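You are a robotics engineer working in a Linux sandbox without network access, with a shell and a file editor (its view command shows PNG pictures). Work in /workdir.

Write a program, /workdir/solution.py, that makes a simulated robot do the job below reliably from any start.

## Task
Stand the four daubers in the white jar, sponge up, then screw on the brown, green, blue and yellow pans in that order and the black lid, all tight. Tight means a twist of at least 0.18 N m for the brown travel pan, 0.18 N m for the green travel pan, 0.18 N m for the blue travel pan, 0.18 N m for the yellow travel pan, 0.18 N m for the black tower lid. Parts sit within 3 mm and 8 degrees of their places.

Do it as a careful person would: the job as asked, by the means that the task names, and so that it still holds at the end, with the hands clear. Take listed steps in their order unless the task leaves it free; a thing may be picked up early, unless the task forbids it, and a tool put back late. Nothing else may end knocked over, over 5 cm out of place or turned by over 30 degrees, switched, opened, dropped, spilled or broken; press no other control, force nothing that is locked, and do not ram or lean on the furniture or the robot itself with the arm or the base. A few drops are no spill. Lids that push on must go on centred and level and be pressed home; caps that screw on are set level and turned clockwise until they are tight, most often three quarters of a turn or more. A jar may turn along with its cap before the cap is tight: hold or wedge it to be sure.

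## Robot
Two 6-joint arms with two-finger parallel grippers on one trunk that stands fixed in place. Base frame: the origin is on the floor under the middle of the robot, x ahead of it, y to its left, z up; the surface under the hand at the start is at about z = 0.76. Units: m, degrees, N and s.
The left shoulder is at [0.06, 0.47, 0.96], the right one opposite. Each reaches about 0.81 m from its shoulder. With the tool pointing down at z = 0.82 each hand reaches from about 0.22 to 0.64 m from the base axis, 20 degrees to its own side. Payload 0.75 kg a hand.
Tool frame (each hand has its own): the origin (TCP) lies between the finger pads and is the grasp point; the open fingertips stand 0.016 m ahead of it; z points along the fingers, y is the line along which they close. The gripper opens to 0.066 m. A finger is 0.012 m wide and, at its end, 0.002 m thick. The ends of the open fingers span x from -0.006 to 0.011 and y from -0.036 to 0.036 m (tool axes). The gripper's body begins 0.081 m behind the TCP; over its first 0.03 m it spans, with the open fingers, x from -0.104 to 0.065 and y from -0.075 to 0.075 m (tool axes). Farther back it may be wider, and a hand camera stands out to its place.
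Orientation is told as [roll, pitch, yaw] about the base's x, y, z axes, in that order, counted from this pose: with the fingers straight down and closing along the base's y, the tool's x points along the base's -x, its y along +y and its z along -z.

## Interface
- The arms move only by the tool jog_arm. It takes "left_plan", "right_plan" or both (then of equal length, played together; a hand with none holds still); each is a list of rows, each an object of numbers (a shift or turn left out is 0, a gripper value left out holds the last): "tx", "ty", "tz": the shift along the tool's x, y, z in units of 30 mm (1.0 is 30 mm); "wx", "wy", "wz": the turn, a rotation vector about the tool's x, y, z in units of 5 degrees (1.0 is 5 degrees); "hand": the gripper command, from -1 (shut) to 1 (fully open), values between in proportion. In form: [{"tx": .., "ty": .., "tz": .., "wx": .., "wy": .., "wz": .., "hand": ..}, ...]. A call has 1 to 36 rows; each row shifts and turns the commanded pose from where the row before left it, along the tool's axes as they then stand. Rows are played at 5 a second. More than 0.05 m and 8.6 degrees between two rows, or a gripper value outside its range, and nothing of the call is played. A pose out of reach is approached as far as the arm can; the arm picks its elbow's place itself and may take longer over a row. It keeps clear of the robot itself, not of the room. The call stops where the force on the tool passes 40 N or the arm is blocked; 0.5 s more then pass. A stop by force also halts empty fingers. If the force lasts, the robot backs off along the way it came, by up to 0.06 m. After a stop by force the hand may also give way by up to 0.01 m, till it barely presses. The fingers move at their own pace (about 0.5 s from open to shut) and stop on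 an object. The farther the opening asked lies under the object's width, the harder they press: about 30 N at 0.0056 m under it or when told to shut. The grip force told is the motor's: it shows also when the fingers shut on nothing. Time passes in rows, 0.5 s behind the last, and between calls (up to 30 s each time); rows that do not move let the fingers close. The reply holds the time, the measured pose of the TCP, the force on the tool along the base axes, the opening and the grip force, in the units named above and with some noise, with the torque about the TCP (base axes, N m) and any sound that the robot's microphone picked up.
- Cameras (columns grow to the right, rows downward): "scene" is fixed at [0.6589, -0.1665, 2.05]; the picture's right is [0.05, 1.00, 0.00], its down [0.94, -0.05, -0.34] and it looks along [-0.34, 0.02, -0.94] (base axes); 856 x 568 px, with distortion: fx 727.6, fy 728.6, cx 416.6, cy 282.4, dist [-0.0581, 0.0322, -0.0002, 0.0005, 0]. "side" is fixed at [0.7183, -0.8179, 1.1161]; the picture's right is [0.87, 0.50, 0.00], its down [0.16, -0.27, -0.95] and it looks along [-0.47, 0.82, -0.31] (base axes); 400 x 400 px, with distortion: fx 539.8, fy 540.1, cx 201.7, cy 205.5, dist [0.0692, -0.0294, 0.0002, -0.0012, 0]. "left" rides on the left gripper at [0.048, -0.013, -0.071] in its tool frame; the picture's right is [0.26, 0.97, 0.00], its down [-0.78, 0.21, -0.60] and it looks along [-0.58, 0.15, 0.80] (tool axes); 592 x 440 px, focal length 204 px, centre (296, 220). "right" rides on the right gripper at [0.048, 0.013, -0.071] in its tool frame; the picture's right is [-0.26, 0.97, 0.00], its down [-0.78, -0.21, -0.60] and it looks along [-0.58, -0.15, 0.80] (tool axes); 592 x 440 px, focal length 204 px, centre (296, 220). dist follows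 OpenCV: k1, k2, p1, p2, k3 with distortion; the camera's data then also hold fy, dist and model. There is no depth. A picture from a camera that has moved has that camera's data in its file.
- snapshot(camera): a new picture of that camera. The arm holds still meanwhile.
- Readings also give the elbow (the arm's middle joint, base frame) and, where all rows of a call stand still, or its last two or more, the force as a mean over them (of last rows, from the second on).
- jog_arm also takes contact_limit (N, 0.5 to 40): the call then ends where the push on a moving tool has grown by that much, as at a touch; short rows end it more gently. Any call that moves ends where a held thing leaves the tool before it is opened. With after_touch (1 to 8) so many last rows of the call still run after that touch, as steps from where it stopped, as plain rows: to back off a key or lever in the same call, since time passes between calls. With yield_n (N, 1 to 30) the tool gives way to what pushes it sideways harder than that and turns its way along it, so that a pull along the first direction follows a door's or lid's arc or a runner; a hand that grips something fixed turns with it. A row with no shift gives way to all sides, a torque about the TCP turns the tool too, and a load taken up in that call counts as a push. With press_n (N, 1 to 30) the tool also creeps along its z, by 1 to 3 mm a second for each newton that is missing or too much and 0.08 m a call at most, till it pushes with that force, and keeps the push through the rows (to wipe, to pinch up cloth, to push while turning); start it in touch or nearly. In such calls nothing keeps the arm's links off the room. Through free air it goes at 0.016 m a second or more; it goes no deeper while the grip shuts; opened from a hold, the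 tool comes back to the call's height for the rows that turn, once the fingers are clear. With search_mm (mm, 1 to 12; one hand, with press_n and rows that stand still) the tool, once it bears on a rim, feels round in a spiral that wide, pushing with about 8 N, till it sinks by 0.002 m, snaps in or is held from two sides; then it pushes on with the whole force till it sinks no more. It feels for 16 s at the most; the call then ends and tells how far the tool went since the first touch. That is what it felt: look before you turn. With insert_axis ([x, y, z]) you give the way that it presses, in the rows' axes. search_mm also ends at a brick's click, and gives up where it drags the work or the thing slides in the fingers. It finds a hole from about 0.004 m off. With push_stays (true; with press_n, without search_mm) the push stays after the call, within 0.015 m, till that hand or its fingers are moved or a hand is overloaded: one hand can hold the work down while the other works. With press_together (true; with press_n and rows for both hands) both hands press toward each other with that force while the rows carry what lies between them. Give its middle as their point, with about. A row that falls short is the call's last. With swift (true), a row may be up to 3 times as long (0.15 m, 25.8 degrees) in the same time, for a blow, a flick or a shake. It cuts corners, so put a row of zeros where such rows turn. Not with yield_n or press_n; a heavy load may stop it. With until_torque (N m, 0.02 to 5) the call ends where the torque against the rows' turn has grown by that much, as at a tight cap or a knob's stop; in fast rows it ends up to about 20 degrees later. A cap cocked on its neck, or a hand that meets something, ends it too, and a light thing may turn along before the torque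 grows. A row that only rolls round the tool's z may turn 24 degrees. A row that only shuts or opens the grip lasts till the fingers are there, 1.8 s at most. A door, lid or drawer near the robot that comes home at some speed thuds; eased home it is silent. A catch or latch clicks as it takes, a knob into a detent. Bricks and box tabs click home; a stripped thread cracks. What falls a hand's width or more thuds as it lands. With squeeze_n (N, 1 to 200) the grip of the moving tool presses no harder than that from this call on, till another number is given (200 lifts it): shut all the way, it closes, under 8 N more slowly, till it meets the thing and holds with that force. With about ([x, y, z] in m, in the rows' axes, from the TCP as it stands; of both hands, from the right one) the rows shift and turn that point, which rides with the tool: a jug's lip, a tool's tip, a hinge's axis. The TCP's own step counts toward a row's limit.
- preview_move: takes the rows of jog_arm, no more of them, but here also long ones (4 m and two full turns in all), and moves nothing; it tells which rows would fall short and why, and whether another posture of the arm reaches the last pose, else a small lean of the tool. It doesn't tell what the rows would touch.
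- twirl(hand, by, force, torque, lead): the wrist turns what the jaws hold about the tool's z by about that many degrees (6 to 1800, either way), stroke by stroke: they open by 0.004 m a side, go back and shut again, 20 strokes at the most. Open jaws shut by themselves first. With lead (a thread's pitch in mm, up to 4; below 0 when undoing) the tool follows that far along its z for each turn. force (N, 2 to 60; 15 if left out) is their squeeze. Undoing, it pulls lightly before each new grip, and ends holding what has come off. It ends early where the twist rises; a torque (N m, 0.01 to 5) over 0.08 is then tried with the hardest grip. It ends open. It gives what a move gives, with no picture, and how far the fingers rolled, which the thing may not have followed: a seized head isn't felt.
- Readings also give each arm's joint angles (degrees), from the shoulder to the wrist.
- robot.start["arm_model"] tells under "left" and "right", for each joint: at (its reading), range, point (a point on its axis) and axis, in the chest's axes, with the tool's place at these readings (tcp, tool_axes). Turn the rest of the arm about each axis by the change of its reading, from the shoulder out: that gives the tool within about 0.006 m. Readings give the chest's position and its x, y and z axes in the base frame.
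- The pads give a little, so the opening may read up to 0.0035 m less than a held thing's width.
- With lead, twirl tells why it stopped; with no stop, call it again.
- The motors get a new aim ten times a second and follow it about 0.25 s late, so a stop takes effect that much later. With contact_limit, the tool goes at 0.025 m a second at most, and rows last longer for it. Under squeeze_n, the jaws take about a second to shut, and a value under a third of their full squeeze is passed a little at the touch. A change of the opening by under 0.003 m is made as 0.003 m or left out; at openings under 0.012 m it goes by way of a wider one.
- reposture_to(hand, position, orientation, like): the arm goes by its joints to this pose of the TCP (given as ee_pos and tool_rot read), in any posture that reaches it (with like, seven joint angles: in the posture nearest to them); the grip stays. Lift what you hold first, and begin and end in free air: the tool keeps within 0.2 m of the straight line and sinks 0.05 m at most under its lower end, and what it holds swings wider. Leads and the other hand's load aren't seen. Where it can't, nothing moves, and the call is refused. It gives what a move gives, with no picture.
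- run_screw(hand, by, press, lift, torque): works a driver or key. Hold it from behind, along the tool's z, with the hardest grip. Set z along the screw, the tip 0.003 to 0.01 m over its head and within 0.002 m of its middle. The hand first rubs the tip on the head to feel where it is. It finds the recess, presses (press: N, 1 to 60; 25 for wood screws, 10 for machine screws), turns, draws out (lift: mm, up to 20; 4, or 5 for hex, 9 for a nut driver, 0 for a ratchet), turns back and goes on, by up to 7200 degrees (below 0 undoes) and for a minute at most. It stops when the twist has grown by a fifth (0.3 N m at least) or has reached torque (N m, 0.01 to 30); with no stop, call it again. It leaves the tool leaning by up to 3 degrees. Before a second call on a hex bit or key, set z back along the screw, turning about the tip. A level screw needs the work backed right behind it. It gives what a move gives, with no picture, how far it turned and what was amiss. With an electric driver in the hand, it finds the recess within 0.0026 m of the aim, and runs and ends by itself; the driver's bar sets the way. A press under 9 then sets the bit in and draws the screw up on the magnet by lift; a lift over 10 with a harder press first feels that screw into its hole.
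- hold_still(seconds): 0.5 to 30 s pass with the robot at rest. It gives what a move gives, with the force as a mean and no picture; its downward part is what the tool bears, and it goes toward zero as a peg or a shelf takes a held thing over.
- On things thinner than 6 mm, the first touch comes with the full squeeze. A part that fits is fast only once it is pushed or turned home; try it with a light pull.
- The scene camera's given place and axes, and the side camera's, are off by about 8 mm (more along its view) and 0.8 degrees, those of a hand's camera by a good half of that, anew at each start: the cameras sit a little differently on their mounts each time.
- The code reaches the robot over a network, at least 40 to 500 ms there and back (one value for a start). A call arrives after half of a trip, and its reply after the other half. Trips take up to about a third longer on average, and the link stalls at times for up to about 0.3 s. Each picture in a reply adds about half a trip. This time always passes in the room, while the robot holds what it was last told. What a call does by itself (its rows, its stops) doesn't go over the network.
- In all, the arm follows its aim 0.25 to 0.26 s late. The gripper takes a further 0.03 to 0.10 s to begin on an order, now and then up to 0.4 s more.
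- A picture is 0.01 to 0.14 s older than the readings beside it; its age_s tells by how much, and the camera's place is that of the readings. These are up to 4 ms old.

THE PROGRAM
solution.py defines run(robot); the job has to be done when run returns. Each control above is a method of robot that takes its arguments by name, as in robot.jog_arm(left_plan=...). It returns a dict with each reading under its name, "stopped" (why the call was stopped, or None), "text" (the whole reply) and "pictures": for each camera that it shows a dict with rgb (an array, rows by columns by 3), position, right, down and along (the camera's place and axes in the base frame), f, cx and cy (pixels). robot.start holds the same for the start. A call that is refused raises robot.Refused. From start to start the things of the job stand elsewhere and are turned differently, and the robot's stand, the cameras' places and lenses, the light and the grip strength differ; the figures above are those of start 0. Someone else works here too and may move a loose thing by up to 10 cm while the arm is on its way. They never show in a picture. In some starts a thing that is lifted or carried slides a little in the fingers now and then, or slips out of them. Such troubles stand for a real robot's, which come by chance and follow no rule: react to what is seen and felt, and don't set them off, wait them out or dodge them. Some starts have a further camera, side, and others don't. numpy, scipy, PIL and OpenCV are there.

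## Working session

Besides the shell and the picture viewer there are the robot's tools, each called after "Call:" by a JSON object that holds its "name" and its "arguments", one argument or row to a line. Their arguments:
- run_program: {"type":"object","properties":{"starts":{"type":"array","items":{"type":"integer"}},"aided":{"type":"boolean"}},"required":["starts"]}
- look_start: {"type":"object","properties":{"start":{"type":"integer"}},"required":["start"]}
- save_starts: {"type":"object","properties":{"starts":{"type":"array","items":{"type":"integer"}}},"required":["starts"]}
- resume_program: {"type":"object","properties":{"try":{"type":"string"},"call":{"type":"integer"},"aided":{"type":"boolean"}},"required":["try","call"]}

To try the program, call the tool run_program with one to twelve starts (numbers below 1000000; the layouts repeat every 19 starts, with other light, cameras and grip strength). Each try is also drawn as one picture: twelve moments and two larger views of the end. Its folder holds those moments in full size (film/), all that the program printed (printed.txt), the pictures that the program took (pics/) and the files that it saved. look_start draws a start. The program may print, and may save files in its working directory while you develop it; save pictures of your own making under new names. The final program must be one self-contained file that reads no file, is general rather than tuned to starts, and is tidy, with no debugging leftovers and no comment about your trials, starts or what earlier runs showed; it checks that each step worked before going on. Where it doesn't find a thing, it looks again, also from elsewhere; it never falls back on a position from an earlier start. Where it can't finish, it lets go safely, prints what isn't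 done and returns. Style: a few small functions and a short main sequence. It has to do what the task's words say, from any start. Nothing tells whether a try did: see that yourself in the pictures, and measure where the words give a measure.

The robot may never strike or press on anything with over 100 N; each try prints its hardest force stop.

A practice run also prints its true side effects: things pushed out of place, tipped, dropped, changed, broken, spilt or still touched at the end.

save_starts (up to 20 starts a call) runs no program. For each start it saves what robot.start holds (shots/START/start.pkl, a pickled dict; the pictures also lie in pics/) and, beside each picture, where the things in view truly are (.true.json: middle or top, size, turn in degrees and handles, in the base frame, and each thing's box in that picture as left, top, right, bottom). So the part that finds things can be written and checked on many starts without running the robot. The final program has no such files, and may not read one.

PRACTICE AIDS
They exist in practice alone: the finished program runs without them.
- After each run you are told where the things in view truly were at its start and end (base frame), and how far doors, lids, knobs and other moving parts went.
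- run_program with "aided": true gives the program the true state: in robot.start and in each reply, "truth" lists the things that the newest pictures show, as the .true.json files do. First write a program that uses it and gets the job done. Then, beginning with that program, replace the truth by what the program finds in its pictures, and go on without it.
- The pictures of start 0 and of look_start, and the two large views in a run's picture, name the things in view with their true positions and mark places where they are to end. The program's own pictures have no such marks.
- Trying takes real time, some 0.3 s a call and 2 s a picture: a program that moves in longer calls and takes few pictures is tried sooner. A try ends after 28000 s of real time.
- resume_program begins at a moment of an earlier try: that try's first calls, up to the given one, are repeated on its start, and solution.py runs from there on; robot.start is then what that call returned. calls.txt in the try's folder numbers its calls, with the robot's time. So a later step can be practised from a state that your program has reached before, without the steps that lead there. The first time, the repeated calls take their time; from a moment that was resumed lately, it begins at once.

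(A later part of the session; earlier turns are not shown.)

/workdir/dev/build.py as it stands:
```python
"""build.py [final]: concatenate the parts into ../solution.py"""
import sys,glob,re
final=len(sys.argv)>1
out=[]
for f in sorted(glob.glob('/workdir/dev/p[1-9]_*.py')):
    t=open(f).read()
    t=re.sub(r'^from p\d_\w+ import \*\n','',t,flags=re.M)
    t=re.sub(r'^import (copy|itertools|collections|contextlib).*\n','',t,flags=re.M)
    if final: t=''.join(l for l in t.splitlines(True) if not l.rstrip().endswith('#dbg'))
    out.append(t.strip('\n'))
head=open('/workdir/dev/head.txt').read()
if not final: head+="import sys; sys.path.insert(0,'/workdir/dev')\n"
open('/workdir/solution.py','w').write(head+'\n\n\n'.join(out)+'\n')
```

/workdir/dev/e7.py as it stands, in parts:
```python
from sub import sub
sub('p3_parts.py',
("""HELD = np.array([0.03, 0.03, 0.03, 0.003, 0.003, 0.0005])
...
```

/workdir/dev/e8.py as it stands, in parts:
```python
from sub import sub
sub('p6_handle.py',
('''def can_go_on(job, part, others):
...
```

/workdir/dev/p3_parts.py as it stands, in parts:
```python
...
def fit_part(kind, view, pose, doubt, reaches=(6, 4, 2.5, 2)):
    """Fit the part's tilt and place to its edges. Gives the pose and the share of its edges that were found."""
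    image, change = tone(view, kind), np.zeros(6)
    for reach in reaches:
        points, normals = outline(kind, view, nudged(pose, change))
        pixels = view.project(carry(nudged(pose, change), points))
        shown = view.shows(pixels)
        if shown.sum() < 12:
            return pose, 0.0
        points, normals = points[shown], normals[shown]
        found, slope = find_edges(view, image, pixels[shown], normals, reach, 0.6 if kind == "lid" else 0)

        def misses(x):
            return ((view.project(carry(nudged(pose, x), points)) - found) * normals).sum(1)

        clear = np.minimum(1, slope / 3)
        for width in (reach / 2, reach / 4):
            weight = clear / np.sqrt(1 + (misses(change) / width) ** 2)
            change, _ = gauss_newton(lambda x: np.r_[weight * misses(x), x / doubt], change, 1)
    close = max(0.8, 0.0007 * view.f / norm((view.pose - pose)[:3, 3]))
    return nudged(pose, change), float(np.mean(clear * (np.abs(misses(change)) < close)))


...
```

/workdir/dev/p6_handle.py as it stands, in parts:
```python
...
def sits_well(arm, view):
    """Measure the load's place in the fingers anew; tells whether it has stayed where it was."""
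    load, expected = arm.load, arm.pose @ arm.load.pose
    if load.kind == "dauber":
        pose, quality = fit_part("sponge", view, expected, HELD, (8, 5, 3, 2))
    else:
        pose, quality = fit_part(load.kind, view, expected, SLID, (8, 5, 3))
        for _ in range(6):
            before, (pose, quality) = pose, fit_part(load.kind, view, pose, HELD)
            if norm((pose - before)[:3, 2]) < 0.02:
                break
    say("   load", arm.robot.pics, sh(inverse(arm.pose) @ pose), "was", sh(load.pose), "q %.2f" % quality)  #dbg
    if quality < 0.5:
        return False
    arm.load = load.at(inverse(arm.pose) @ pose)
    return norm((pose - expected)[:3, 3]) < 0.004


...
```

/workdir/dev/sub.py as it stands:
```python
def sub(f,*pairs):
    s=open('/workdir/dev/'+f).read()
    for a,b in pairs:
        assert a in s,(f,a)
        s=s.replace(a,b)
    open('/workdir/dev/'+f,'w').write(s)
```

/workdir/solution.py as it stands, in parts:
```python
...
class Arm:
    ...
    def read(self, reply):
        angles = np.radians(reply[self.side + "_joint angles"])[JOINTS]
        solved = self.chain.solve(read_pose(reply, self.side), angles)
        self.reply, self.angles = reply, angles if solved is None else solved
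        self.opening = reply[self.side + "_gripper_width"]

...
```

```bash
cd /workdir/dev; python - <<'E'
from sub import sub
sub('p3_parts.py',("        if shown.sum() < 12:\n","        if shown.sum() < (7 if kind == \"sponge\" else 12):\n"))
sub('p6_handle.py',("    if quality < 0.5:\n","    if quality < (0.38 if load.kind == \"dauber\" else 0.5):\n"))
E
cat > check_final.py <<'E'
import ast,re,collections,builtins
src=open('/workdir/solution.py').read(); t=ast.parse(src)
print('lines',src.count('\n'),'long',[i+1 for i,l in enumerate(src.split('\n')) if len(l)>120],'left',re.findall(r'dbg|say\(|truth|open\(|sys\.|hook',src))
names=collections.Counter(re.findall(r'[A-Za-z_]\w*',src))
print('unused',[n.name for n in ast.walk(t) if isinstance(n,(ast.FunctionDef,ast.ClassDef)) and names[n.name]<2 and n.name!='run'],[x.id for n in t.body if isinstance(n,ast.Assign) for x in ast.walk(n.targets[0]) if isinstance(x,ast.Name) and names[x.id]<2])
for f in ast.walk(t):
    if isinstance(f,ast.FunctionDef):
        st={x.id for x in ast.walk(f) if isinstance(x,ast.Name) and isinstance(x.ctx,ast.Store)}|{a.arg for a in f.args.args}
        u=st-{x.id for x in ast.walk(f) if isinstance(x,ast.Name) and isinstance(x.ctx,ast.Load)}-{'_','self'}
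        if u: print('unused local',f.name,u)
allst={x.id for x in ast.walk(t) if isinstance(x,ast.Name) and isinstance(x.ctx,ast.Store)}|{a.arg for a in ast.walk(t) if isinstance(a,ast.arg)}|{n.name for n in ast.walk(t) if isinstance(n,(ast.FunctionDef,ast.ClassDef,ast.ExceptHandler))}|{a.asname or a.name for n in ast.walk(t) if isinstance(n,(ast.Import,ast.ImportFrom)) for a in n.names}
print('undefined',{x.id for x in ast.walk(t) if isinstance(x,ast.Name)}-allst-set(dir(builtins)))
E
python build.py final; python check_final.py; python -c "print([(s,s%19) for s in range(210,222)])"
```

```text
lines 1659 long [] left []
unused [] []
undefined set()
[(210, 1), (211, 2), (212, 3), (213, 4), (214, 5), (215, 6), (216, 7), (217, 8), (218, 9), (219, 10), (220, 11), (221, 12)]
```

Call:
{"name": "run_program", "arguments": {
  "starts": [210,211,212,213,214,215,216,217,218,223],
  "aided": false
}}

```text
start 210: the program ran to its end; ended at 1380 s after 739 calls; force stops 0; side effects: none; picture: runs/050_start210/film.png
truly, at the start (base frame, m): white dauber jar middle [0.393, -0.112, 0.783], turned 97.0 degrees; dauber middle [0.454, -0.057, 0.78], turned 176.0 degrees; dauber middle [0.425, -0.22, 0.78], turned 116.0 degrees; dauber middle [0.329, 0.005, 0.78], turned -98.0 degrees; dauber middle [0.524, -0.056, 0.774], turned -7.0 degrees; brown travel pan middle [0.302, -0.242, 0.775], turned -2.0 degrees; green travel pan middle [0.355, 0.13, 0.775], turned -60.0 degrees; blue travel pan middle [0.485, -0.146, 0.775], turned 173.0 degrees; yellow travel pan middle [0.469, 0.013, 0.775], turned 14.0 degrees; black tower lid middle [0.421, -0.302, 0.773], turned 116.0 degrees; grey project board middle [0.386, -0.09, 0.763], turned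 -91.0 degrees; fine red paintbrush middle [0.624, -0.041, 0.768], turned -33.0 degrees
truly, at the end (base frame, m): white dauber jar middle [0.395, -0.106, 0.783], turned 80.0 degrees; dauber middle [0.388, -0.093, 0.784], turned 159.0 degrees; dauber middle [0.407, -0.098, 0.784], turned 87.0 degrees; dauber middle [0.403, -0.119, 0.784], turned -118.0 degrees; dauber middle [0.386, -0.113, 0.784], turned -111.0 degrees; brown travel pan middle [0.395, -0.106, 0.805], turned -125.0 degrees; green travel pan middle [0.395, -0.106, 0.819], turned 150.0 degrees; blue travel pan middle [0.395, -0.106, 0.833], turned 21.0 degrees; yellow travel pan middle [0.395, -0.106, 0.847], turned -132.0 degrees; black tower lid middle [0.395, -0.106, 0.858], turned 16.0 degrees
Tight: brown, turned with 0.80 N m against 0.69 N m in the holding hand.
Tight: green, turned with 0.76 N m against 0.60 N m in the holding hand.
Tight: blue, turned with 0.80 N m against 0.61 N m in the holding hand.
Tight: yellow, turned with 0.74 N m against 0.70 N m in the holding hand.
Tight: lid, turned with 0.78 N m against 0.65 N m in the holding hand.
The daubers are in the jar, and the pans and the lid are on and tight.

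start 211: the program ran to its end; ended at 1302 s after 740 calls; force stops 0; side effects: none; picture: runs/050_start211/film.png
truly, at the start (base frame, m): white dauber jar middle [0.299, 0.03, 0.783], turned 17.0 degrees; dauber middle [0.363, -0.167, 0.78], turned 167.0 degrees; dauber middle [0.376, 0.149, 0.78], turned 80.0 degrees; dauber middle [0.478, -0.072, 0.774], turned 89.0 degrees; dauber middle [0.368, -0.041, 0.78], turned -136.0 degrees; brown travel pan middle [0.441, -0.132, 0.775], turned 122.0 degrees; green travel pan middle [0.311, 0.182, 0.775], turned -24.0 degrees; blue travel pan middle [0.286, -0.152, 0.775], turned 123.0 degrees; yellow travel pan middle [0.475, 0.179, 0.773], turned 81.0 degrees; black tower lid middle [0.269, -0.235, 0.773], turned -85.0 degrees; grey project board middle [0.348, 0.007, 0.763], turned -90.0 degrees; fine red paintbrush middle [0.574, -0.041, 0.768], turned -33.0 degrees; empty cellophane sleeve middle [0.642, 0.299, 0.76], its own corners [[0.569, 0.324, 0.76], [0.589, 0.242, 0.761], [0.715, 0.274, 0.762], [0.695, 0.356, 0.762]], 100% lying open; glass craft mat middle [0.69, -0.033, 0.762], turned -90.0 degrees; blue card offcut middle [0.565, 0.47, 0.76], turned 14.0 degrees; landscape card middle [0.698, -0.088, 0.767], turned -136.0 degrees
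truly, at the end (base frame, m): white dauber jar middle [0.317, -0.066, 0.783], turned -82.0 degrees; dauber middle [0.326, -0.054, 0.784], turned 83.0 degrees; dauber middle [0.305, -0.057, 0.784], turned -28.0 degrees; dauber middle [0.31, -0.079, 0.784], turned -40.0 degrees; dauber middle [0.329, -0.074, 0.784], turned 142.0 degrees; brown travel pan middle [0.317, -0.066, 0.805], turned -101.0 degrees; green travel pan middle [0.317, -0.066, 0.819], turned 150.0 degrees; blue travel pan middle [0.317, -0.066, 0.833], turned -33.0 degrees; yellow travel pan middle [0.317, -0.066, 0.847], turned -16.0 degrees; black tower lid middle [0.317, -0.066, 0.858], turned 146.0 degrees; navy card middle [0.59, -0.47, 0.76], turned -4.0 degrees
Tight: brown, turned with 0.86 N m against 0.68 N m in the holding hand.
Tight: green, turned with 0.51 N m against 0.41 N m in the holding hand.
Tight: blue, turned with 0.67 N m against 0.53 N m in the holding hand.
Tight: yellow, turned with 0.65 N m against 0.46 N m in the holding hand.
Tight: lid, turned with 0.71 N m against 0.58 N m in the holding hand.
The daubers are in the jar, and the pans and the lid are on and tight.

start 212: the program ran to its end; ended at 1505 s after 797 calls; force stops 0; side effects: none; picture: runs/050_start212/film.png
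truly, at the start (base frame, m): white dauber jar middle [0.347, -0.073, 0.783], turned -15.0 degrees; dauber middle [0.261, -0.1, 0.767], turned 91.0 degrees; dauber middle [0.424, -0.096, 0.78], turned -28.0 degrees; dauber middle [0.526, -0.156, 0.774], turned -180.0 degrees; dauber middle [0.48, 0.039, 0.78], turned 126.0 degrees; brown travel pan middle [0.514, -0.238, 0.774], turned 92.0 degrees; green travel pan middle [0.32, 0.146, 0.775], turned -118.0 degrees; blue travel pan middle [0.395, -0.18, 0.775], turned 89.0 degrees; yellow travel pan middle [0.498, 0.112, 0.775], turned 0.0 degrees; black tower lid middle [0.438, -0.273, 0.773], turned 71.0 degrees; grey project board middle [0.395, -0.033, 0.763], turned -90.0 degrees; fine red paintbrush middle [0.624, -0.091, 0.768], turned -33.0 degrees
truly, at the end (base frame, m): white dauber jar middle [0.348, -0.101, 0.783], turned -55.0 degrees; dauber middle [0.352, -0.087, 0.784], turned 82.0 degrees; dauber middle [0.361, -0.104, 0.784], turned -67.0 degrees; dauber middle [0.347, -0.116, 0.784], turned 140.0 degrees; dauber middle [0.334, -0.101, 0.784], turned 90.0 degrees; brown travel pan middle [0.348, -0.101, 0.805], turned 163.0 degrees; green travel pan middle [0.348, -0.101, 0.819], turned 103.0 degrees; blue travel pan middle [0.348, -0.101, 0.833], turned -78.0 degrees; yellow travel pan middle [0.348, -0.101, 0.847], turned -22.0 degrees; black tower lid middle [0.348, -0.101, 0.858], turned -53.0 degrees
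Trouble: the jar has been moved
Tight: brown, turned with 0.67 N m against 0.46 N m in the holding hand.
Tight: green, turned with 0.80 N m against 0.65 N m in the holding hand.
Tight: blue, turned with 0.54 N m against 0.41 N m in the holding hand.
Tight: yellow, turned with 0.60 N m against 0.50 N m in the holding hand.
Tight: lid, turned with 0.66 N m against 0.55 N m in the holding hand.
The daubers are in the jar, and the pans and the lid are on and tight.

start 213: the program ran to its end; ended at 1278 s after 710 calls; force stops 0; side effects: none; picture: runs/050_start213/film.png
truly, at the start (base frame, m): white dauber jar middle [0.382, -0.124, 0.783], turned 98.0 degrees; dauber middle [0.445, 0.082, 0.78], turned -33.0 degrees; dauber middle [0.457, -0.093, 0.78], turned -25.0 degrees; dauber middle [0.414, 0.049, 0.78], turned -175.0 degrees; dauber middle [0.373, 0.032, 0.78], turned -20.0 degrees; brown travel pan middle [0.283, -0.35, 0.775], turned 116.0 degrees; green travel pan middle [0.296, 0.0, 0.775], turned -50.0 degrees; blue travel pan middle [0.257, -0.125, 0.775], turned -92.0 degrees; yellow travel pan middle [0.297, 0.09, 0.775], turned -171.0 degrees; black tower lid middle [0.442, -0.399, 0.771], turned 167.0 degrees; grey project board middle [0.352, -0.129, 0.763], turned -85.0 degrees; fine red paintbrush middle [0.574, -0.141, 0.768], turned -33.0 degrees; empty cellophane sleeve middle [0.642, 0.199, 0.76], its own corners [[0.569, 0.224, 0.76], [0.589, 0.142, 0.761], [0.715, 0.173, 0.762], [0.695, 0.256, 0.762]], 100% lying open; blue card offcut middle [0.565, 0.37, 0.76], turned 14.0 degrees; landscape card middle [0.698, -0.188, 0.767], turned -136.0 degrees; glass craft mat middle [0.69, -0.133, 0.762], turned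 -90.0 degrees
truly, at the end (base frame, m): white dauber jar middle [0.379, -0.125, 0.783], turned 78.0 degrees; dauber middle [0.367, -0.132, 0.784], turned -63.0 degrees; dauber middle [0.391, -0.119, 0.784], turned -105.0 degrees; dauber middle [0.37, -0.115, 0.784], turned 120.0 degrees; dauber middle [0.386, -0.139, 0.784], turned -83.0 degrees; brown travel pan middle [0.379, -0.125, 0.805], turned -5.0 degrees; green travel pan middle [0.379, -0.125, 0.819], turned 173.0 degrees; blue travel pan middle [0.379, -0.125, 0.833], turned 157.0 degrees; yellow travel pan middle [0.379, -0.125, 0.847], turned 98.0 degrees; black tower lid middle [0.379, -0.125, 0.858], turned -1.0 degrees; grey project board middle [0.352, -0.129, 0.763], turned -85.0 degrees; blue card offcut middle [0.565, 0.37, 0.76], turned 14.0 degrees
Tight: brown, turned with 0.81 N m against 0.64 N m in the holding hand.
Tight: green, turned with 0.67 N m against 0.50 N m in the holding hand.
Tight: blue, turned with 0.75 N m against 0.63 N m in the holding hand.
Tight: yellow, turned with 0.77 N m against 0.63 N m in the holding hand.
Tight: lid, turned with 0.53 N m against 0.36 N m in the holding hand.
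The daubers are in the jar, and the pans and the lid are on and tight.

start 214: the program ran to its end; ended at 1927 s after 1098 calls; force stops 0; side effects: none; picture: runs/050_start214/film.png
truly, at the start (base frame, m): white dauber jar middle [0.314, -0.07, 0.783], turned 158.0 degrees; dauber middle [0.338, -0.216, 0.78], turned 93.0 degrees; dauber middle [0.421, 0.176, 0.78], turned 102.0 degrees; dauber middle [0.277, -0.269, 0.78], turned 160.0 degrees; dauber middle [0.51, -0.248, 0.767], turned 90.0 degrees; brown travel pan middle [0.471, -0.316, 0.775], turned -121.0 degrees; green travel pan middle [0.437, -0.043, 0.775], turned -31.0 degrees; blue travel pan middle [0.423, -0.182, 0.775], turned -112.0 degrees; yellow travel pan middle [0.301, 0.112, 0.775], turned -48.0 degrees; black tower lid middle [0.335, -0.311, 0.773], turned 113.0 degrees; grey project board middle [0.386, -0.065, 0.763], turned -92.0 degrees; fine red paintbrush middle [0.624, -0.091, 0.768], turned -33.0 degrees
truly, at the end (base frame, m): white dauber jar middle [0.312, -0.067, 0.783], turned 137.0 degrees; dauber middle [0.326, -0.067, 0.784], turned 88.0 degrees; dauber middle [0.297, -0.066, 0.784], turned -167.0 degrees; dauber middle [0.312, -0.052, 0.784], turned 160.0 degrees; dauber middle [0.313, -0.081, 0.784], turned 86.0 degrees; brown travel pan middle [0.312, -0.067, 0.805], turned 69.0 degrees; green travel pan middle [0.312, -0.067, 0.819], turned 141.0 degrees; blue travel pan middle [0.312, -0.067, 0.833], turned 124.0 degrees; yellow travel pan middle [0.312, -0.067, 0.847], turned 25.0 degrees; black tower lid middle [0.925, 0.209, 0.779], turned -55.0 degrees
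Trouble: the brown is held askew
Tight: brown, turned with 0.72 N m against 0.55 N m in the holding hand.
Trouble: the green has slipped in the fingers
Tight: green, turned with 0.53 N m against 0.40 N m in the holding hand.
Tight: blue, turned with 0.61 N m against 0.46 N m in the holding hand.
Tight: yellow, turned with 0.58 N m against 0.46 N m in the holding hand.
Trouble: stopped in row 12 (right hand): the held thing left the tool; the commanded pose is now the measured one
Trouble: no loose lid was found
Trouble: no loose lid was found
Trouble: no loose lid was found
Trouble: no loose lid was found
Trouble: no loose lid was found
Trouble: no loose lid was found
Trouble: no loose lid was found
Trouble: no loose lid was found
Trouble: no loose lid was found
Trouble: no loose lid was found
Trouble: no loose lid was found
Trouble: no loose lid was found
Trouble: no loose lid was found
Not done: 0 daubers are not in the jar; not on and tight: lid.

start 215: the program ran to its end; ended at 1272 s after 775 calls; force stops 0; side effects: none; picture: runs/050_start215/film.png
truly, at the start (base frame, m): white dauber jar middle [0.381, -0.093, 0.783], turned -44.0 degrees; dauber middle [0.222, -0.106, 0.767], turned 95.0 degrees; dauber middle [0.341, 0.098, 0.78], turned -112.0 degrees; dauber middle [0.426, 0.194, 0.78], turned -17.0 degrees; dauber middle [0.426, 0.062, 0.78], turned 127.0 degrees; brown travel pan middle [0.457, -0.272, 0.775], turned -97.0 degrees; green travel pan middle [0.364, 0.162, 0.775], turned 65.0 degrees; blue travel pan middle [0.464, -0.15, 0.775], turned 81.0 degrees; yellow travel pan middle [0.27, -0.04, 0.775], turned 58.0 degrees; black tower lid middle [0.354, -0.305, 0.771], turned 77.0 degrees; grey project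 board middle [0.352, -0.035, 0.763], turned -89.0 degrees; fine red paintbrush middle [0.574, -0.041, 0.768], turned -33.0 degrees; landscape card middle [0.698, -0.088, 0.767], turned -136.0 degrees; glass craft mat middle [0.69, -0.033, 0.762], turned -90.0 degrees; red rubber stamp strip middle [0.677, -0.294, 0.762], turned -99.0 degrees; cloud stencil pack middle [0.672, -0.274, 0.764], turned -81.0 degrees
truly, at the end (base frame, m): white dauber jar middle [0.381, -0.091, 0.783], turned -44.0 degrees; dauber middle [0.222, -0.106, 0.767], turned 95.0 degrees; dauber middle [0.394, -0.091, 0.784], turned 89.0 degrees; dauber middle [0.367, -0.09, 0.784], turned -179.0 degrees; dauber middle [0.38, -0.077, 0.784], turned 127.0 degrees; brown travel pan middle [0.457, -0.272, 0.775], turned -97.0 degrees; green travel pan middle [0.364, 0.162, 0.775], turned 65.0 degrees; blue travel pan middle [0.464, -0.15, 0.775], turned 81.0 degrees; yellow travel pan middle [0.27, -0.04, 0.775], turned 58.0 degrees; black tower lid middle [0.354, -0.305, 0.771], turned 77.0 degrees; blue card offcut middle [0.565, 0.47, 0.76], turned 14.0 degrees; navy card middle [0.59, -0.47, 0.76], turned -4.0 degrees
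Trouble: no loose dauber was found
Trouble: no loose dauber was found
Trouble: no loose dauber was found
Trouble: no loose dauber was found
Trouble: no loose dauber was found
Trouble: no loose dauber was found
Trouble: no loose dauber was found
Trouble: no loose dauber was found
Trouble: there is no way to move the dauber
Trouble: no loose dauber was found
Trouble: no loose dauber was found
Trouble: no loose dauber was found
Trouble: no loose dauber was found
Trouble: there is no way to move the dauber
Trouble: no loose dauber was found
Trouble: no loose dauber was found
Not done: 1 daubers are not in the jar; not on and tight: brown, green, blue, yellow, lid.

start 216: the program ran to its end; ended at 1277 s after 722 calls; force stops 0; side effects: none; picture: runs/050_start216/film.png
truly, at the start (base frame, m): white dauber jar middle [0.402, 0.15, 0.783], turned -173.0 degrees; dauber middle [0.456, 0.065, 0.78], turned -125.0 degrees; dauber middle [0.53, -0.184, 0.774], turned 93.0 degrees; dauber middle [0.322, -0.087, 0.78], turned -45.0 degrees; dauber middle [0.432, -0.225, 0.78], turned 149.0 degrees; brown travel pan middle [0.379, -0.153, 0.775], turned 5.0 degrees; green travel pan middle [0.444, -0.077, 0.775], turned 61.0 degrees; blue travel pan middle [0.347, -0.276, 0.775], turned 35.0 degrees; yellow travel pan middle [0.39, 0.065, 0.775], turned 9.0 degrees; black tower lid middle [0.313, -0.365, 0.771], turned -2.0 degrees; grey project board middle [0.394, -0.091, 0.763], turned -92.0 degrees; fine red paintbrush middle [0.624, -0.091, 0.768], turned -33.0 degrees
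truly, at the end (base frame, m): white dauber jar middle [0.335, -0.044, 0.783], turned 98.0 degrees; dauber middle [0.324, -0.034, 0.784], turned 179.0 degrees; dauber middle [0.324, -0.054, 0.784], turned -67.0 degrees; dauber middle [0.346, -0.051, 0.784], turned -132.0 degrees; dauber middle [0.343, -0.031, 0.784], turned 111.0 degrees; brown travel pan middle [0.335, -0.044, 0.805], turned 173.0 degrees; green travel pan middle [0.335, -0.044, 0.819], turned -114.0 degrees; blue travel pan middle [0.335, -0.044, 0.833], turned -104.0 degrees; yellow travel pan middle [0.335, -0.044, 0.847], turned 114.0 degrees; black tower lid middle [0.335, -0.044, 0.858], turned -164.0 degrees; grey project board middle [0.393, -0.09, 0.763], turned -92.0 degrees
Trouble: the dauber is not where it was
Tight: brown, turned with 0.54 N m against 0.36 N m in the holding hand.
Tight: green, turned with 0.75 N m against 0.60 N m in the holding hand.
Tight: blue, turned with 0.61 N m against 0.45 N m in the holding hand.
Tight: yellow, turned with 0.59 N m against 0.41 N m in the holding hand.
Tight: lid, turned with 0.60 N m against 0.54 N m in the holding hand.
The daubers are in the jar, and the pans and the lid are on and tight.

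start 217: the program ran to its end; ended at 1485 s after 793 calls; force stops 0; side effects: none; picture: runs/050_start217/film.png
truly, at the start (base frame, m): white dauber jar middle [0.373, 0.142, 0.783], turned 55.0 degrees; dauber middle [0.395, -0.073, 0.78], turned -96.0 degrees; dauber middle [0.47, 0.002, 0.78], turned -179.0 degrees; dauber middle [0.508, 0.01, 0.78], turned 91.0 degrees; dauber middle [0.475, -0.056, 0.78], turned -60.0 degrees; brown travel pan middle [0.506, -0.175, 0.775], turned -16.0 degrees; green travel pan middle [0.333, -0.034, 0.775], turned 120.0 degrees; blue travel pan middle [0.357, -0.143, 0.775], turned 80.0 degrees; yellow travel pan middle [0.47, 0.139, 0.775], turned -54.0 degrees; black tower lid middle [0.357, -0.242, 0.773], turned -98.0 degrees; grey project board middle [0.413, -0.02, 0.763], turned -92.0 degrees; fine red paintbrush middle [0.624, 0.009, 0.768], turned -33.0 degrees
truly, at the end (base frame, m): white dauber jar middle [0.339, -0.053, 0.783], turned 1.0 degrees; dauber middle [0.348, -0.041, 0.784], turned -108.0 degrees; dauber middle [0.329, -0.044, 0.784], turned 132.0 degrees; dauber middle [0.331, -0.066, 0.784], turned 72.0 degrees; dauber middle [0.348, -0.063, 0.784], turned -114.0 degrees; brown travel pan middle [0.339, -0.053, 0.805], turned 163.0 degrees; green travel pan middle [0.339, -0.053, 0.819], turned -28.0 degrees; blue travel pan middle [0.339, -0.053, 0.833], turned -66.0 degrees; yellow travel pan middle [0.339, -0.053, 0.847], turned 149.0 degrees; black tower lid middle [0.339, -0.053, 0.858], turned 150.0 degrees
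Tight: brown, turned with 0.68 N m against 0.49 N m in the holding hand.
Tight: green, turned with 0.85 N m against 0.74 N m in the holding hand.
Tight: blue, turned with 0.73 N m against 0.57 N m in the holding hand.
Trouble: stopped in row 7 (left hand): the held thing left the tool; the commanded pose is now the measured one
Tight: yellow, turned with 0.55 N m against 0.40 N m in the holding hand.
Tight: lid, turned with 0.62 N m against 0.39 N m in the holding hand.
The daubers are in the jar, and the pans and the lid are on and tight.

start 218: the program ran to its end; ended at 1387 s after 695 calls; force stops 0; side effects: none; picture: runs/050_start218/film.png
truly, at the start (base frame, m): white dauber jar middle [0.464, 0.059, 0.783], turned -52.0 degrees; dauber middle [0.516, -0.108, 0.78], turned -164.0 degrees; dauber middle [0.385, -0.06, 0.78], turned 97.0 degrees; dauber middle [0.334, -0.184, 0.78], turned 71.0 degrees; dauber middle [0.409, 0.204, 0.78], turned -131.0 degrees; brown travel pan middle [0.541, -0.199, 0.775], turned 138.0 degrees; green travel pan middle [0.411, -0.132, 0.775], turned -149.0 degrees; blue travel pan middle [0.437, -0.244, 0.775], turned 180.0 degrees; yellow travel pan middle [0.498, 0.211, 0.775], turned -18.0 degrees; black tower lid middle [0.354, -0.247, 0.773], turned -135.0 degrees; grey project board middle [0.442, -0.007, 0.763], turned -91.0 degrees; fine red paintbrush middle [0.674, -0.041, 0.768], turned -33.0 degrees
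truly, at the end (base frame, m): white dauber jar middle [0.368, -0.081, 0.783], turned -85.0 degrees; dauber middle [0.357, -0.074, 0.784], turned -177.0 degrees; dauber middle [0.377, -0.07, 0.784], turned 86.0 degrees; dauber middle [0.377, -0.091, 0.784], turned 56.0 degrees; dauber middle [0.358, -0.092, 0.784], turned 146.0 degrees; brown travel pan middle [0.368, -0.081, 0.805], turned -109.0 degrees; green travel pan middle [0.368, -0.081, 0.819], turned 147.0 degrees; blue travel pan middle [0.368, -0.081, 0.833], turned 56.0 degrees; yellow travel pan middle [0.368, -0.081, 0.847], turned -74.0 degrees; black tower lid middle [0.368, -0.081, 0.858], turned 104.0 degrees
Trouble: the dauber is not where it was
Tight: brown, turned with 0.54 N m against 0.41 N m in the holding hand.
Tight: green, turned with 0.59 N m against 0.49 N m in the holding hand.
Tight: blue, turned with 0.57 N m against 0.45 N m in the holding hand.
Tight: yellow, turned with 0.74 N m against 0.63 N m in the holding hand.
Tight: lid, turned with 0.63 N m against 0.48 N m in the holding hand.
The daubers are in the jar, and the pans and the lid are on and tight.

start 223: the program ran to its end; ended at 1626 s after 869 calls; force stops 0; side effects: none; picture: runs/050_start223/film.png
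truly, at the start (base frame, m): white dauber jar middle [0.502, 0.044, 0.783], turned -80.0 degrees; dauber middle [0.533, 0.124, 0.774], turned -85.0 degrees; dauber middle [0.275, -0.082, 0.767], turned -89.0 degrees; dauber middle [0.275, 0.011, 0.767], turned -89.0 degrees; dauber middle [0.322, -0.047, 0.78], turned -41.0 degrees; brown travel pan middle [0.457, -0.292, 0.775], turned 151.0 degrees; green travel pan middle [0.467, 0.176, 0.775], turned 49.0 degrees; blue travel pan middle [0.342, -0.15, 0.775], turned 29.0 degrees; yellow travel pan middle [0.424, 0.03, 0.775], turned -164.0 degrees; black tower lid middle [0.507, -0.082, 0.773], turned -87.0 degrees; grey project board middle [0.405, -0.05, 0.763], turned -90.0 degrees; fine red paintbrush middle [0.624, -0.041, 0.768], turned -33.0 degrees
truly, at the end (base frame, m): white dauber jar middle [0.358, -0.078, 0.783], turned -135.0 degrees; dauber middle [0.343, -0.077, 0.784], turned -166.0 degrees; dauber middle [0.357, -0.092, 0.784], turned 143.0 degrees; dauber middle [0.356, -0.063, 0.784], turned 118.0 degrees; dauber middle [0.372, -0.079, 0.784], turned 176.0 degrees; brown travel pan middle [0.358, -0.078, 0.805], turned -31.0 degrees; green travel pan middle [0.358, -0.078, 0.819], turned -29.0 degrees; blue travel pan middle [0.358, -0.078, 0.833], turned -126.0 degrees; yellow travel pan middle [0.358, -0.078, 0.847], turned 151.0 degrees; black tower lid middle [0.358, -0.078, 0.858], turned 118.0 degrees
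Tight: brown, turned with 0.56 N m against 0.40 N m in the holding hand.
Tight: green, turned with 0.74 N m against 0.57 N m in the holding hand.
Tight: blue, turned with 0.87 N m against 0.70 N m in the holding hand.
Tight: yellow, turned with 0.50 N m against 0.35 N m in the holding hand.
Tight: lid, turned with 0.77 N m against 0.62 N m in the holding hand.
The daubers are in the jar, and the pans and the lid are on and tight.
```

```bash
cd /workdir; ls; ls runs | tail -15; cat runs/050_start215/printed.txt; cat runs/050_start214/printed.txt; wc -l dev/p*.py
```

```text
dev
pics
runs
shots
solution.py
start0
046_start209
047_start209
048_start209
049_start204
049_start209
050_start210
050_start211
050_start212
050_start213
050_start214
050_start215
050_start216
050_start217
050_start218
050_start223
Trouble: no loose dauber was found
Trouble: no loose dauber was found
Trouble: no loose dauber was found
Trouble: no loose dauber was found
Trouble: no loose dauber was found
Trouble: no loose dauber was found
Trouble: no loose dauber was found
Trouble: no loose dauber was found
Trouble: there is no way to move the dauber
Trouble: no loose dauber was found
Trouble: no loose dauber was found
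Trouble: no loose dauber was found
Trouble: no loose dauber was found
Trouble: there is no way to move the dauber
Trouble: no loose dauber was found
Trouble: no loose dauber was found
Not done: 1 daubers are not in the jar; not on and tight: brown, green, blue, yellow, lid.
Trouble: the brown is held askew
Tight: brown, turned with 0.72 N m against 0.55 N m in the holding hand.
Trouble: the green has slipped in the fingers
Tight: green, turned with 0.53 N m against 0.40 N m in the holding hand.
Tight: blue, turned with 0.61 N m against 0.46 N m in the holding hand.
Tight: yellow, turned with 0.58 N m against 0.46 N m in the holding hand.
Trouble: stopped in row 12 (right hand): the held thing left the tool; the commanded pose is now the measured one
Trouble: no loose lid was found
Trouble: no loose lid was found
Trouble: no loose lid was found
Trouble: no loose lid was found
Trouble: no loose lid was found
Trouble: no loose lid was found
Trouble: no loose lid was found
Trouble: no loose lid was found
Trouble: no loose lid was found
Trouble: no loose lid was found
Trouble: no loose lid was found
Trouble: no loose lid was found
Trouble: no loose lid was found
Not done: 0 daubers are not in the jar; not on and tight: lid.
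  305 dev/p1_geom.py
  287 dev/p2_arm.py
  139 dev/p3_parts.py
  137 dev/p4_find.py
  128 dev/p5_plan.py
  348 dev/p6_handle.py
  345 dev/p7_job.py
 1689 total
```

```bash
cd /workdir; cat dev/p4_find.py
```

```text
from p3_parts import *

# ---------------------------------------------------------------- finding the parts
# Colours are told against the board's grey: log brightness, log red over green and log blue over green.

COLOURS = {"jar": (0.3, 0.045, -0.045), "dauber": (0.35, 0.07, -0.135), "lid": (-0.8, 0.045, 0.01),
           "brown": (-0.3, 0.34, -0.33), "green": (-0.32, -0.38, -0.68), "blue": (0.05, -0.44, 0.34),
           "yellow": (-0.08, 0.22, -1.1), "body": (-1.05, 0.03, 0.02)}
SPREADS = {"jar": (0.15, 0.05, 0.05), "dauber": (0.33, 0.055, 0.05), "lid": (0.25, 0.08, 0.08),
           "body": (0.3, 0.1, 0.1)}
RINGS = {"jar": (21.5, 25.5, 31, 37), "dauber": (0, 4.6, 9.5, 13), "lid": (0, 25, 31, 38)}
PAN_RINGS = (0, 20, 25, 32)
AREA, CELL = np.array([0.21, 0.38]), 0.0015


def at_height(spots, level):
    return np.concatenate([spots, np.full(spots.shape[:-1] + (1,), level)], -1)


def circle(out, step):
    """Points so far out from the z axis, one every so many degrees."""
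    return np.array([yaw(degrees)[:, 0] for degrees in range(0, 360, step)]) * out


def likeness(view, kind):
    """For each pixel, from 0 to 1, how much it has the part's colour."""
    pixels = view.project(at_height(lattice(np.arange(-0.1, 0.1, 0.007), np.arange(-0.25, 0.25, 0.007)), 0))
    board = view.sample(pixels[view.shows(pixels)] if view.shows(pixels).sum() > 20 else pixels)
    colourful = np.ptp(np.log(board + 8), axis=1)
    board = board[colourful <= max(0.25, np.percentile(colourful, 20))]
    grey = np.median(board[board.mean(1) >= np.percentile(board.mean(1), 35)], 0)
    ratio = np.log((cv2.GaussianBlur(view.rgb, (0, 0), 0.8).clip(0) + 8) / (grey + 8))
    colour = np.stack([ratio.mean(2), ratio[..., 0] - ratio[..., 1], ratio[..., 2] - ratio[..., 1]], 2)
    off = (colour - COLOURS[kind]) / SPREADS.get(kind, (0.35, 0.1, 0.13))
    return np.float32(np.exp(-(off ** 2).sum(2) / 2) * view.free)


def spot_tops(view, kind, level, count):
    """The likeliest places of the part's top at this height, each with a score."""
    xs, ys = (np.arange(-half, half, CELL) for half in AREA)
    spots = at_height(lattice(xs, ys), level).reshape(len(xs), len(ys), 3)
    pixels = view.project(spots)
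    image = view.sample(pixels, likeness(view, kind)) * np.float32(view.shows(pixels))
    out = np.hypot(*np.mgrid[-26:27, -26:27]) * CELL * 1000
    a, b, c, d = RINGS.get(kind, PAN_RINGS)
    inner, outer = (out >= a) & (out <= b), (out >= c) & (out <= d)
    score = cv2.filter2D(image, -1, np.float32(inner / inner.sum() - outer / outer.sum()))
    peaks = (score == cv2.dilate(score, np.ones((int(b / 1.5) * 2 + 1,) * 2))) & (score > 0.15)
    return sorted(zip(score[peaks], spots[peaks]), key=lambda peak: -peak[0])[:count]


def beyond_board(place):
    return place[:2] - np.clip(place[:2], -BOARD_HALF, BOARD_HALF)


def ground(place):
    return -BOARD_THICK if beyond_board(place).any() else 0.0


def lying(azimuth):
    return yaw(azimuth) @ turn([0, np.pi / 2, 0])


def lying_azimuths(view, sponge):
    """The ways in which a lying dauber with this sponge may point, going by its dark body."""
    body = at_height(lattice(np.linspace(-0.021, -0.007, 8), np.linspace(-0.005, 0.005, 5)), 0)
    points = np.array([sponge + body @ yaw(azimuth).T for azimuth in range(0, 360, 5)])
    dark = view.sample(view.project(points), likeness(view, "body")).mean(1)
    return 5 * dark.argmax() + np.array([0, -12, 12]) if dark.max() > 0.33 else []


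def resting_poses(kind, view, top, level):
    """The ways in which the part, so high on a tower, can rest with its top on the line of sight to this point."""
    pixel, reach = view.project(top), 0.0235 if kind == "dauber" else height(kind)

    def under(rotation, foot):
        on_top = view.on_plane(pixel, foot + rotation[2, 2] * (level + reach))
        return frame(rotation, on_top - rotation[:, 2] * reach)

    place = under(np.eye(3), 0)[:3, 3]
    gaps = np.abs(place[:2]) - BOARD_HALF
    gap, outward = gaps.max(), np.eye(3)[gaps.argmax()] * np.sign(place[gaps.argmax()])
    poses = [under(np.eye(3), foot) for foot, fits in ((0, gap < 0.006), (-BOARD_THICK, gap > radius(kind) - 0.007))
             if fits]
    if kind == "dauber":
        foot = ground(place) + radius(kind)
        poses += [under(lying(azimuth), foot) for azimuth in lying_azimuths(view, view.on_plane(pixel, foot))]
    elif -0.006 < gap < 0.035:
        tilt = np.arctan2(BOARD_THICK, radius(kind) + max(gap - 0.18 * (level + reach), 0))
        poses.append(under(turn(np.cross(UP, outward) * tilt), radius(kind) * np.sin(tilt) - BOARD_THICK))
    return poses


def lettered(view, lid):
    """Whether the lid's white lettering shows on it."""
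    spots = lattice(*[np.arange(-0.024, 0.024, 0.001)] * 2)
    out = np.hypot(*spots.T)
    grey = view.sample(view.project(carry(lid, at_height(spots, height("lid"))))).mean(1)
    return np.percentile(grey[out < 0.016], 92) > 1.3 * np.percentile(grey[(out > 0.02) & (out < 0.024)], 85)


def fit_resting(kind, view, pose):
    reach = max(5, round(min(0.008, radius(kind) * 0.7) * view.f / norm((view.pose - pose)[:3, 3])))
    return fit_part(kind, view, pose, RESTING, sorted({reach, 5, 3, 2}, reverse=True))


def still_there(view, part):
    """The part, fitted anew, if the view shows it within a few millimetres of its place; else None."""
    pose, quality = fit_resting(part.kind, view, part.pose)
    ring = circle(np.mean(RINGS.get(part.kind, PAN_RINGS)[:2]) / 1000, 20) + UP * (height(part.kind) - 0.002)
    colour = view.sample(view.project(carry(pose, ring)), likeness(view, part.kind))
    say("   still", part.kind, "q %.2f colour %.2f" % (quality, colour.mean()), (pose - part.pose)[:3, 3] * 1000)  #dbg
    sure = quality > (0.45 if colour.mean() > 0.25 else 0.75)
    return part.at(pose) if sure and norm((pose - part.pose)[:3, 3]) < 0.006 else None


def best_fit(kind, view, top, level):
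    """The likeliest resting pose with the part's top about here, and its quality. A gleam can put the lid's top off."""
    def likelihood(fit):
        pose, quality = fit
        would_tip = pose[2, 2] > 0.999 and pose[2, 3] > level - 0.002 and norm(beyond_board(pose[:3, 3])) > 0.001
        return quality - 0.2 * would_tip

    tops = [top, *(top + circle(0.009, 60))] if kind == "lid" else [top]
    poses = [pose for top in tops for pose in resting_poses(kind, view, top, level)]
    return max((fit_resting(kind, view, pose) for pose in poses), key=likelihood, default=(None, 0))


def find_parts(kind, view, level=0.0):
    """The parts of this kind that rest in the view, likeliest first."""
    found = []
    for score, top in spot_tops(view, kind, height(kind) + level, 8):
        pose, quality = best_fit(kind, view, top, level)
        sure = score * quality > (0.12 if kind in ("jar", "lid") else 0.25) and quality > 0.4
        if sure and (kind != "lid" or lettered(view, pose)):
            found.append((score * quality, Part(kind, pose, level)))
    return [part for _, part in sorted(found, key=lambda f: -f[0])]
```

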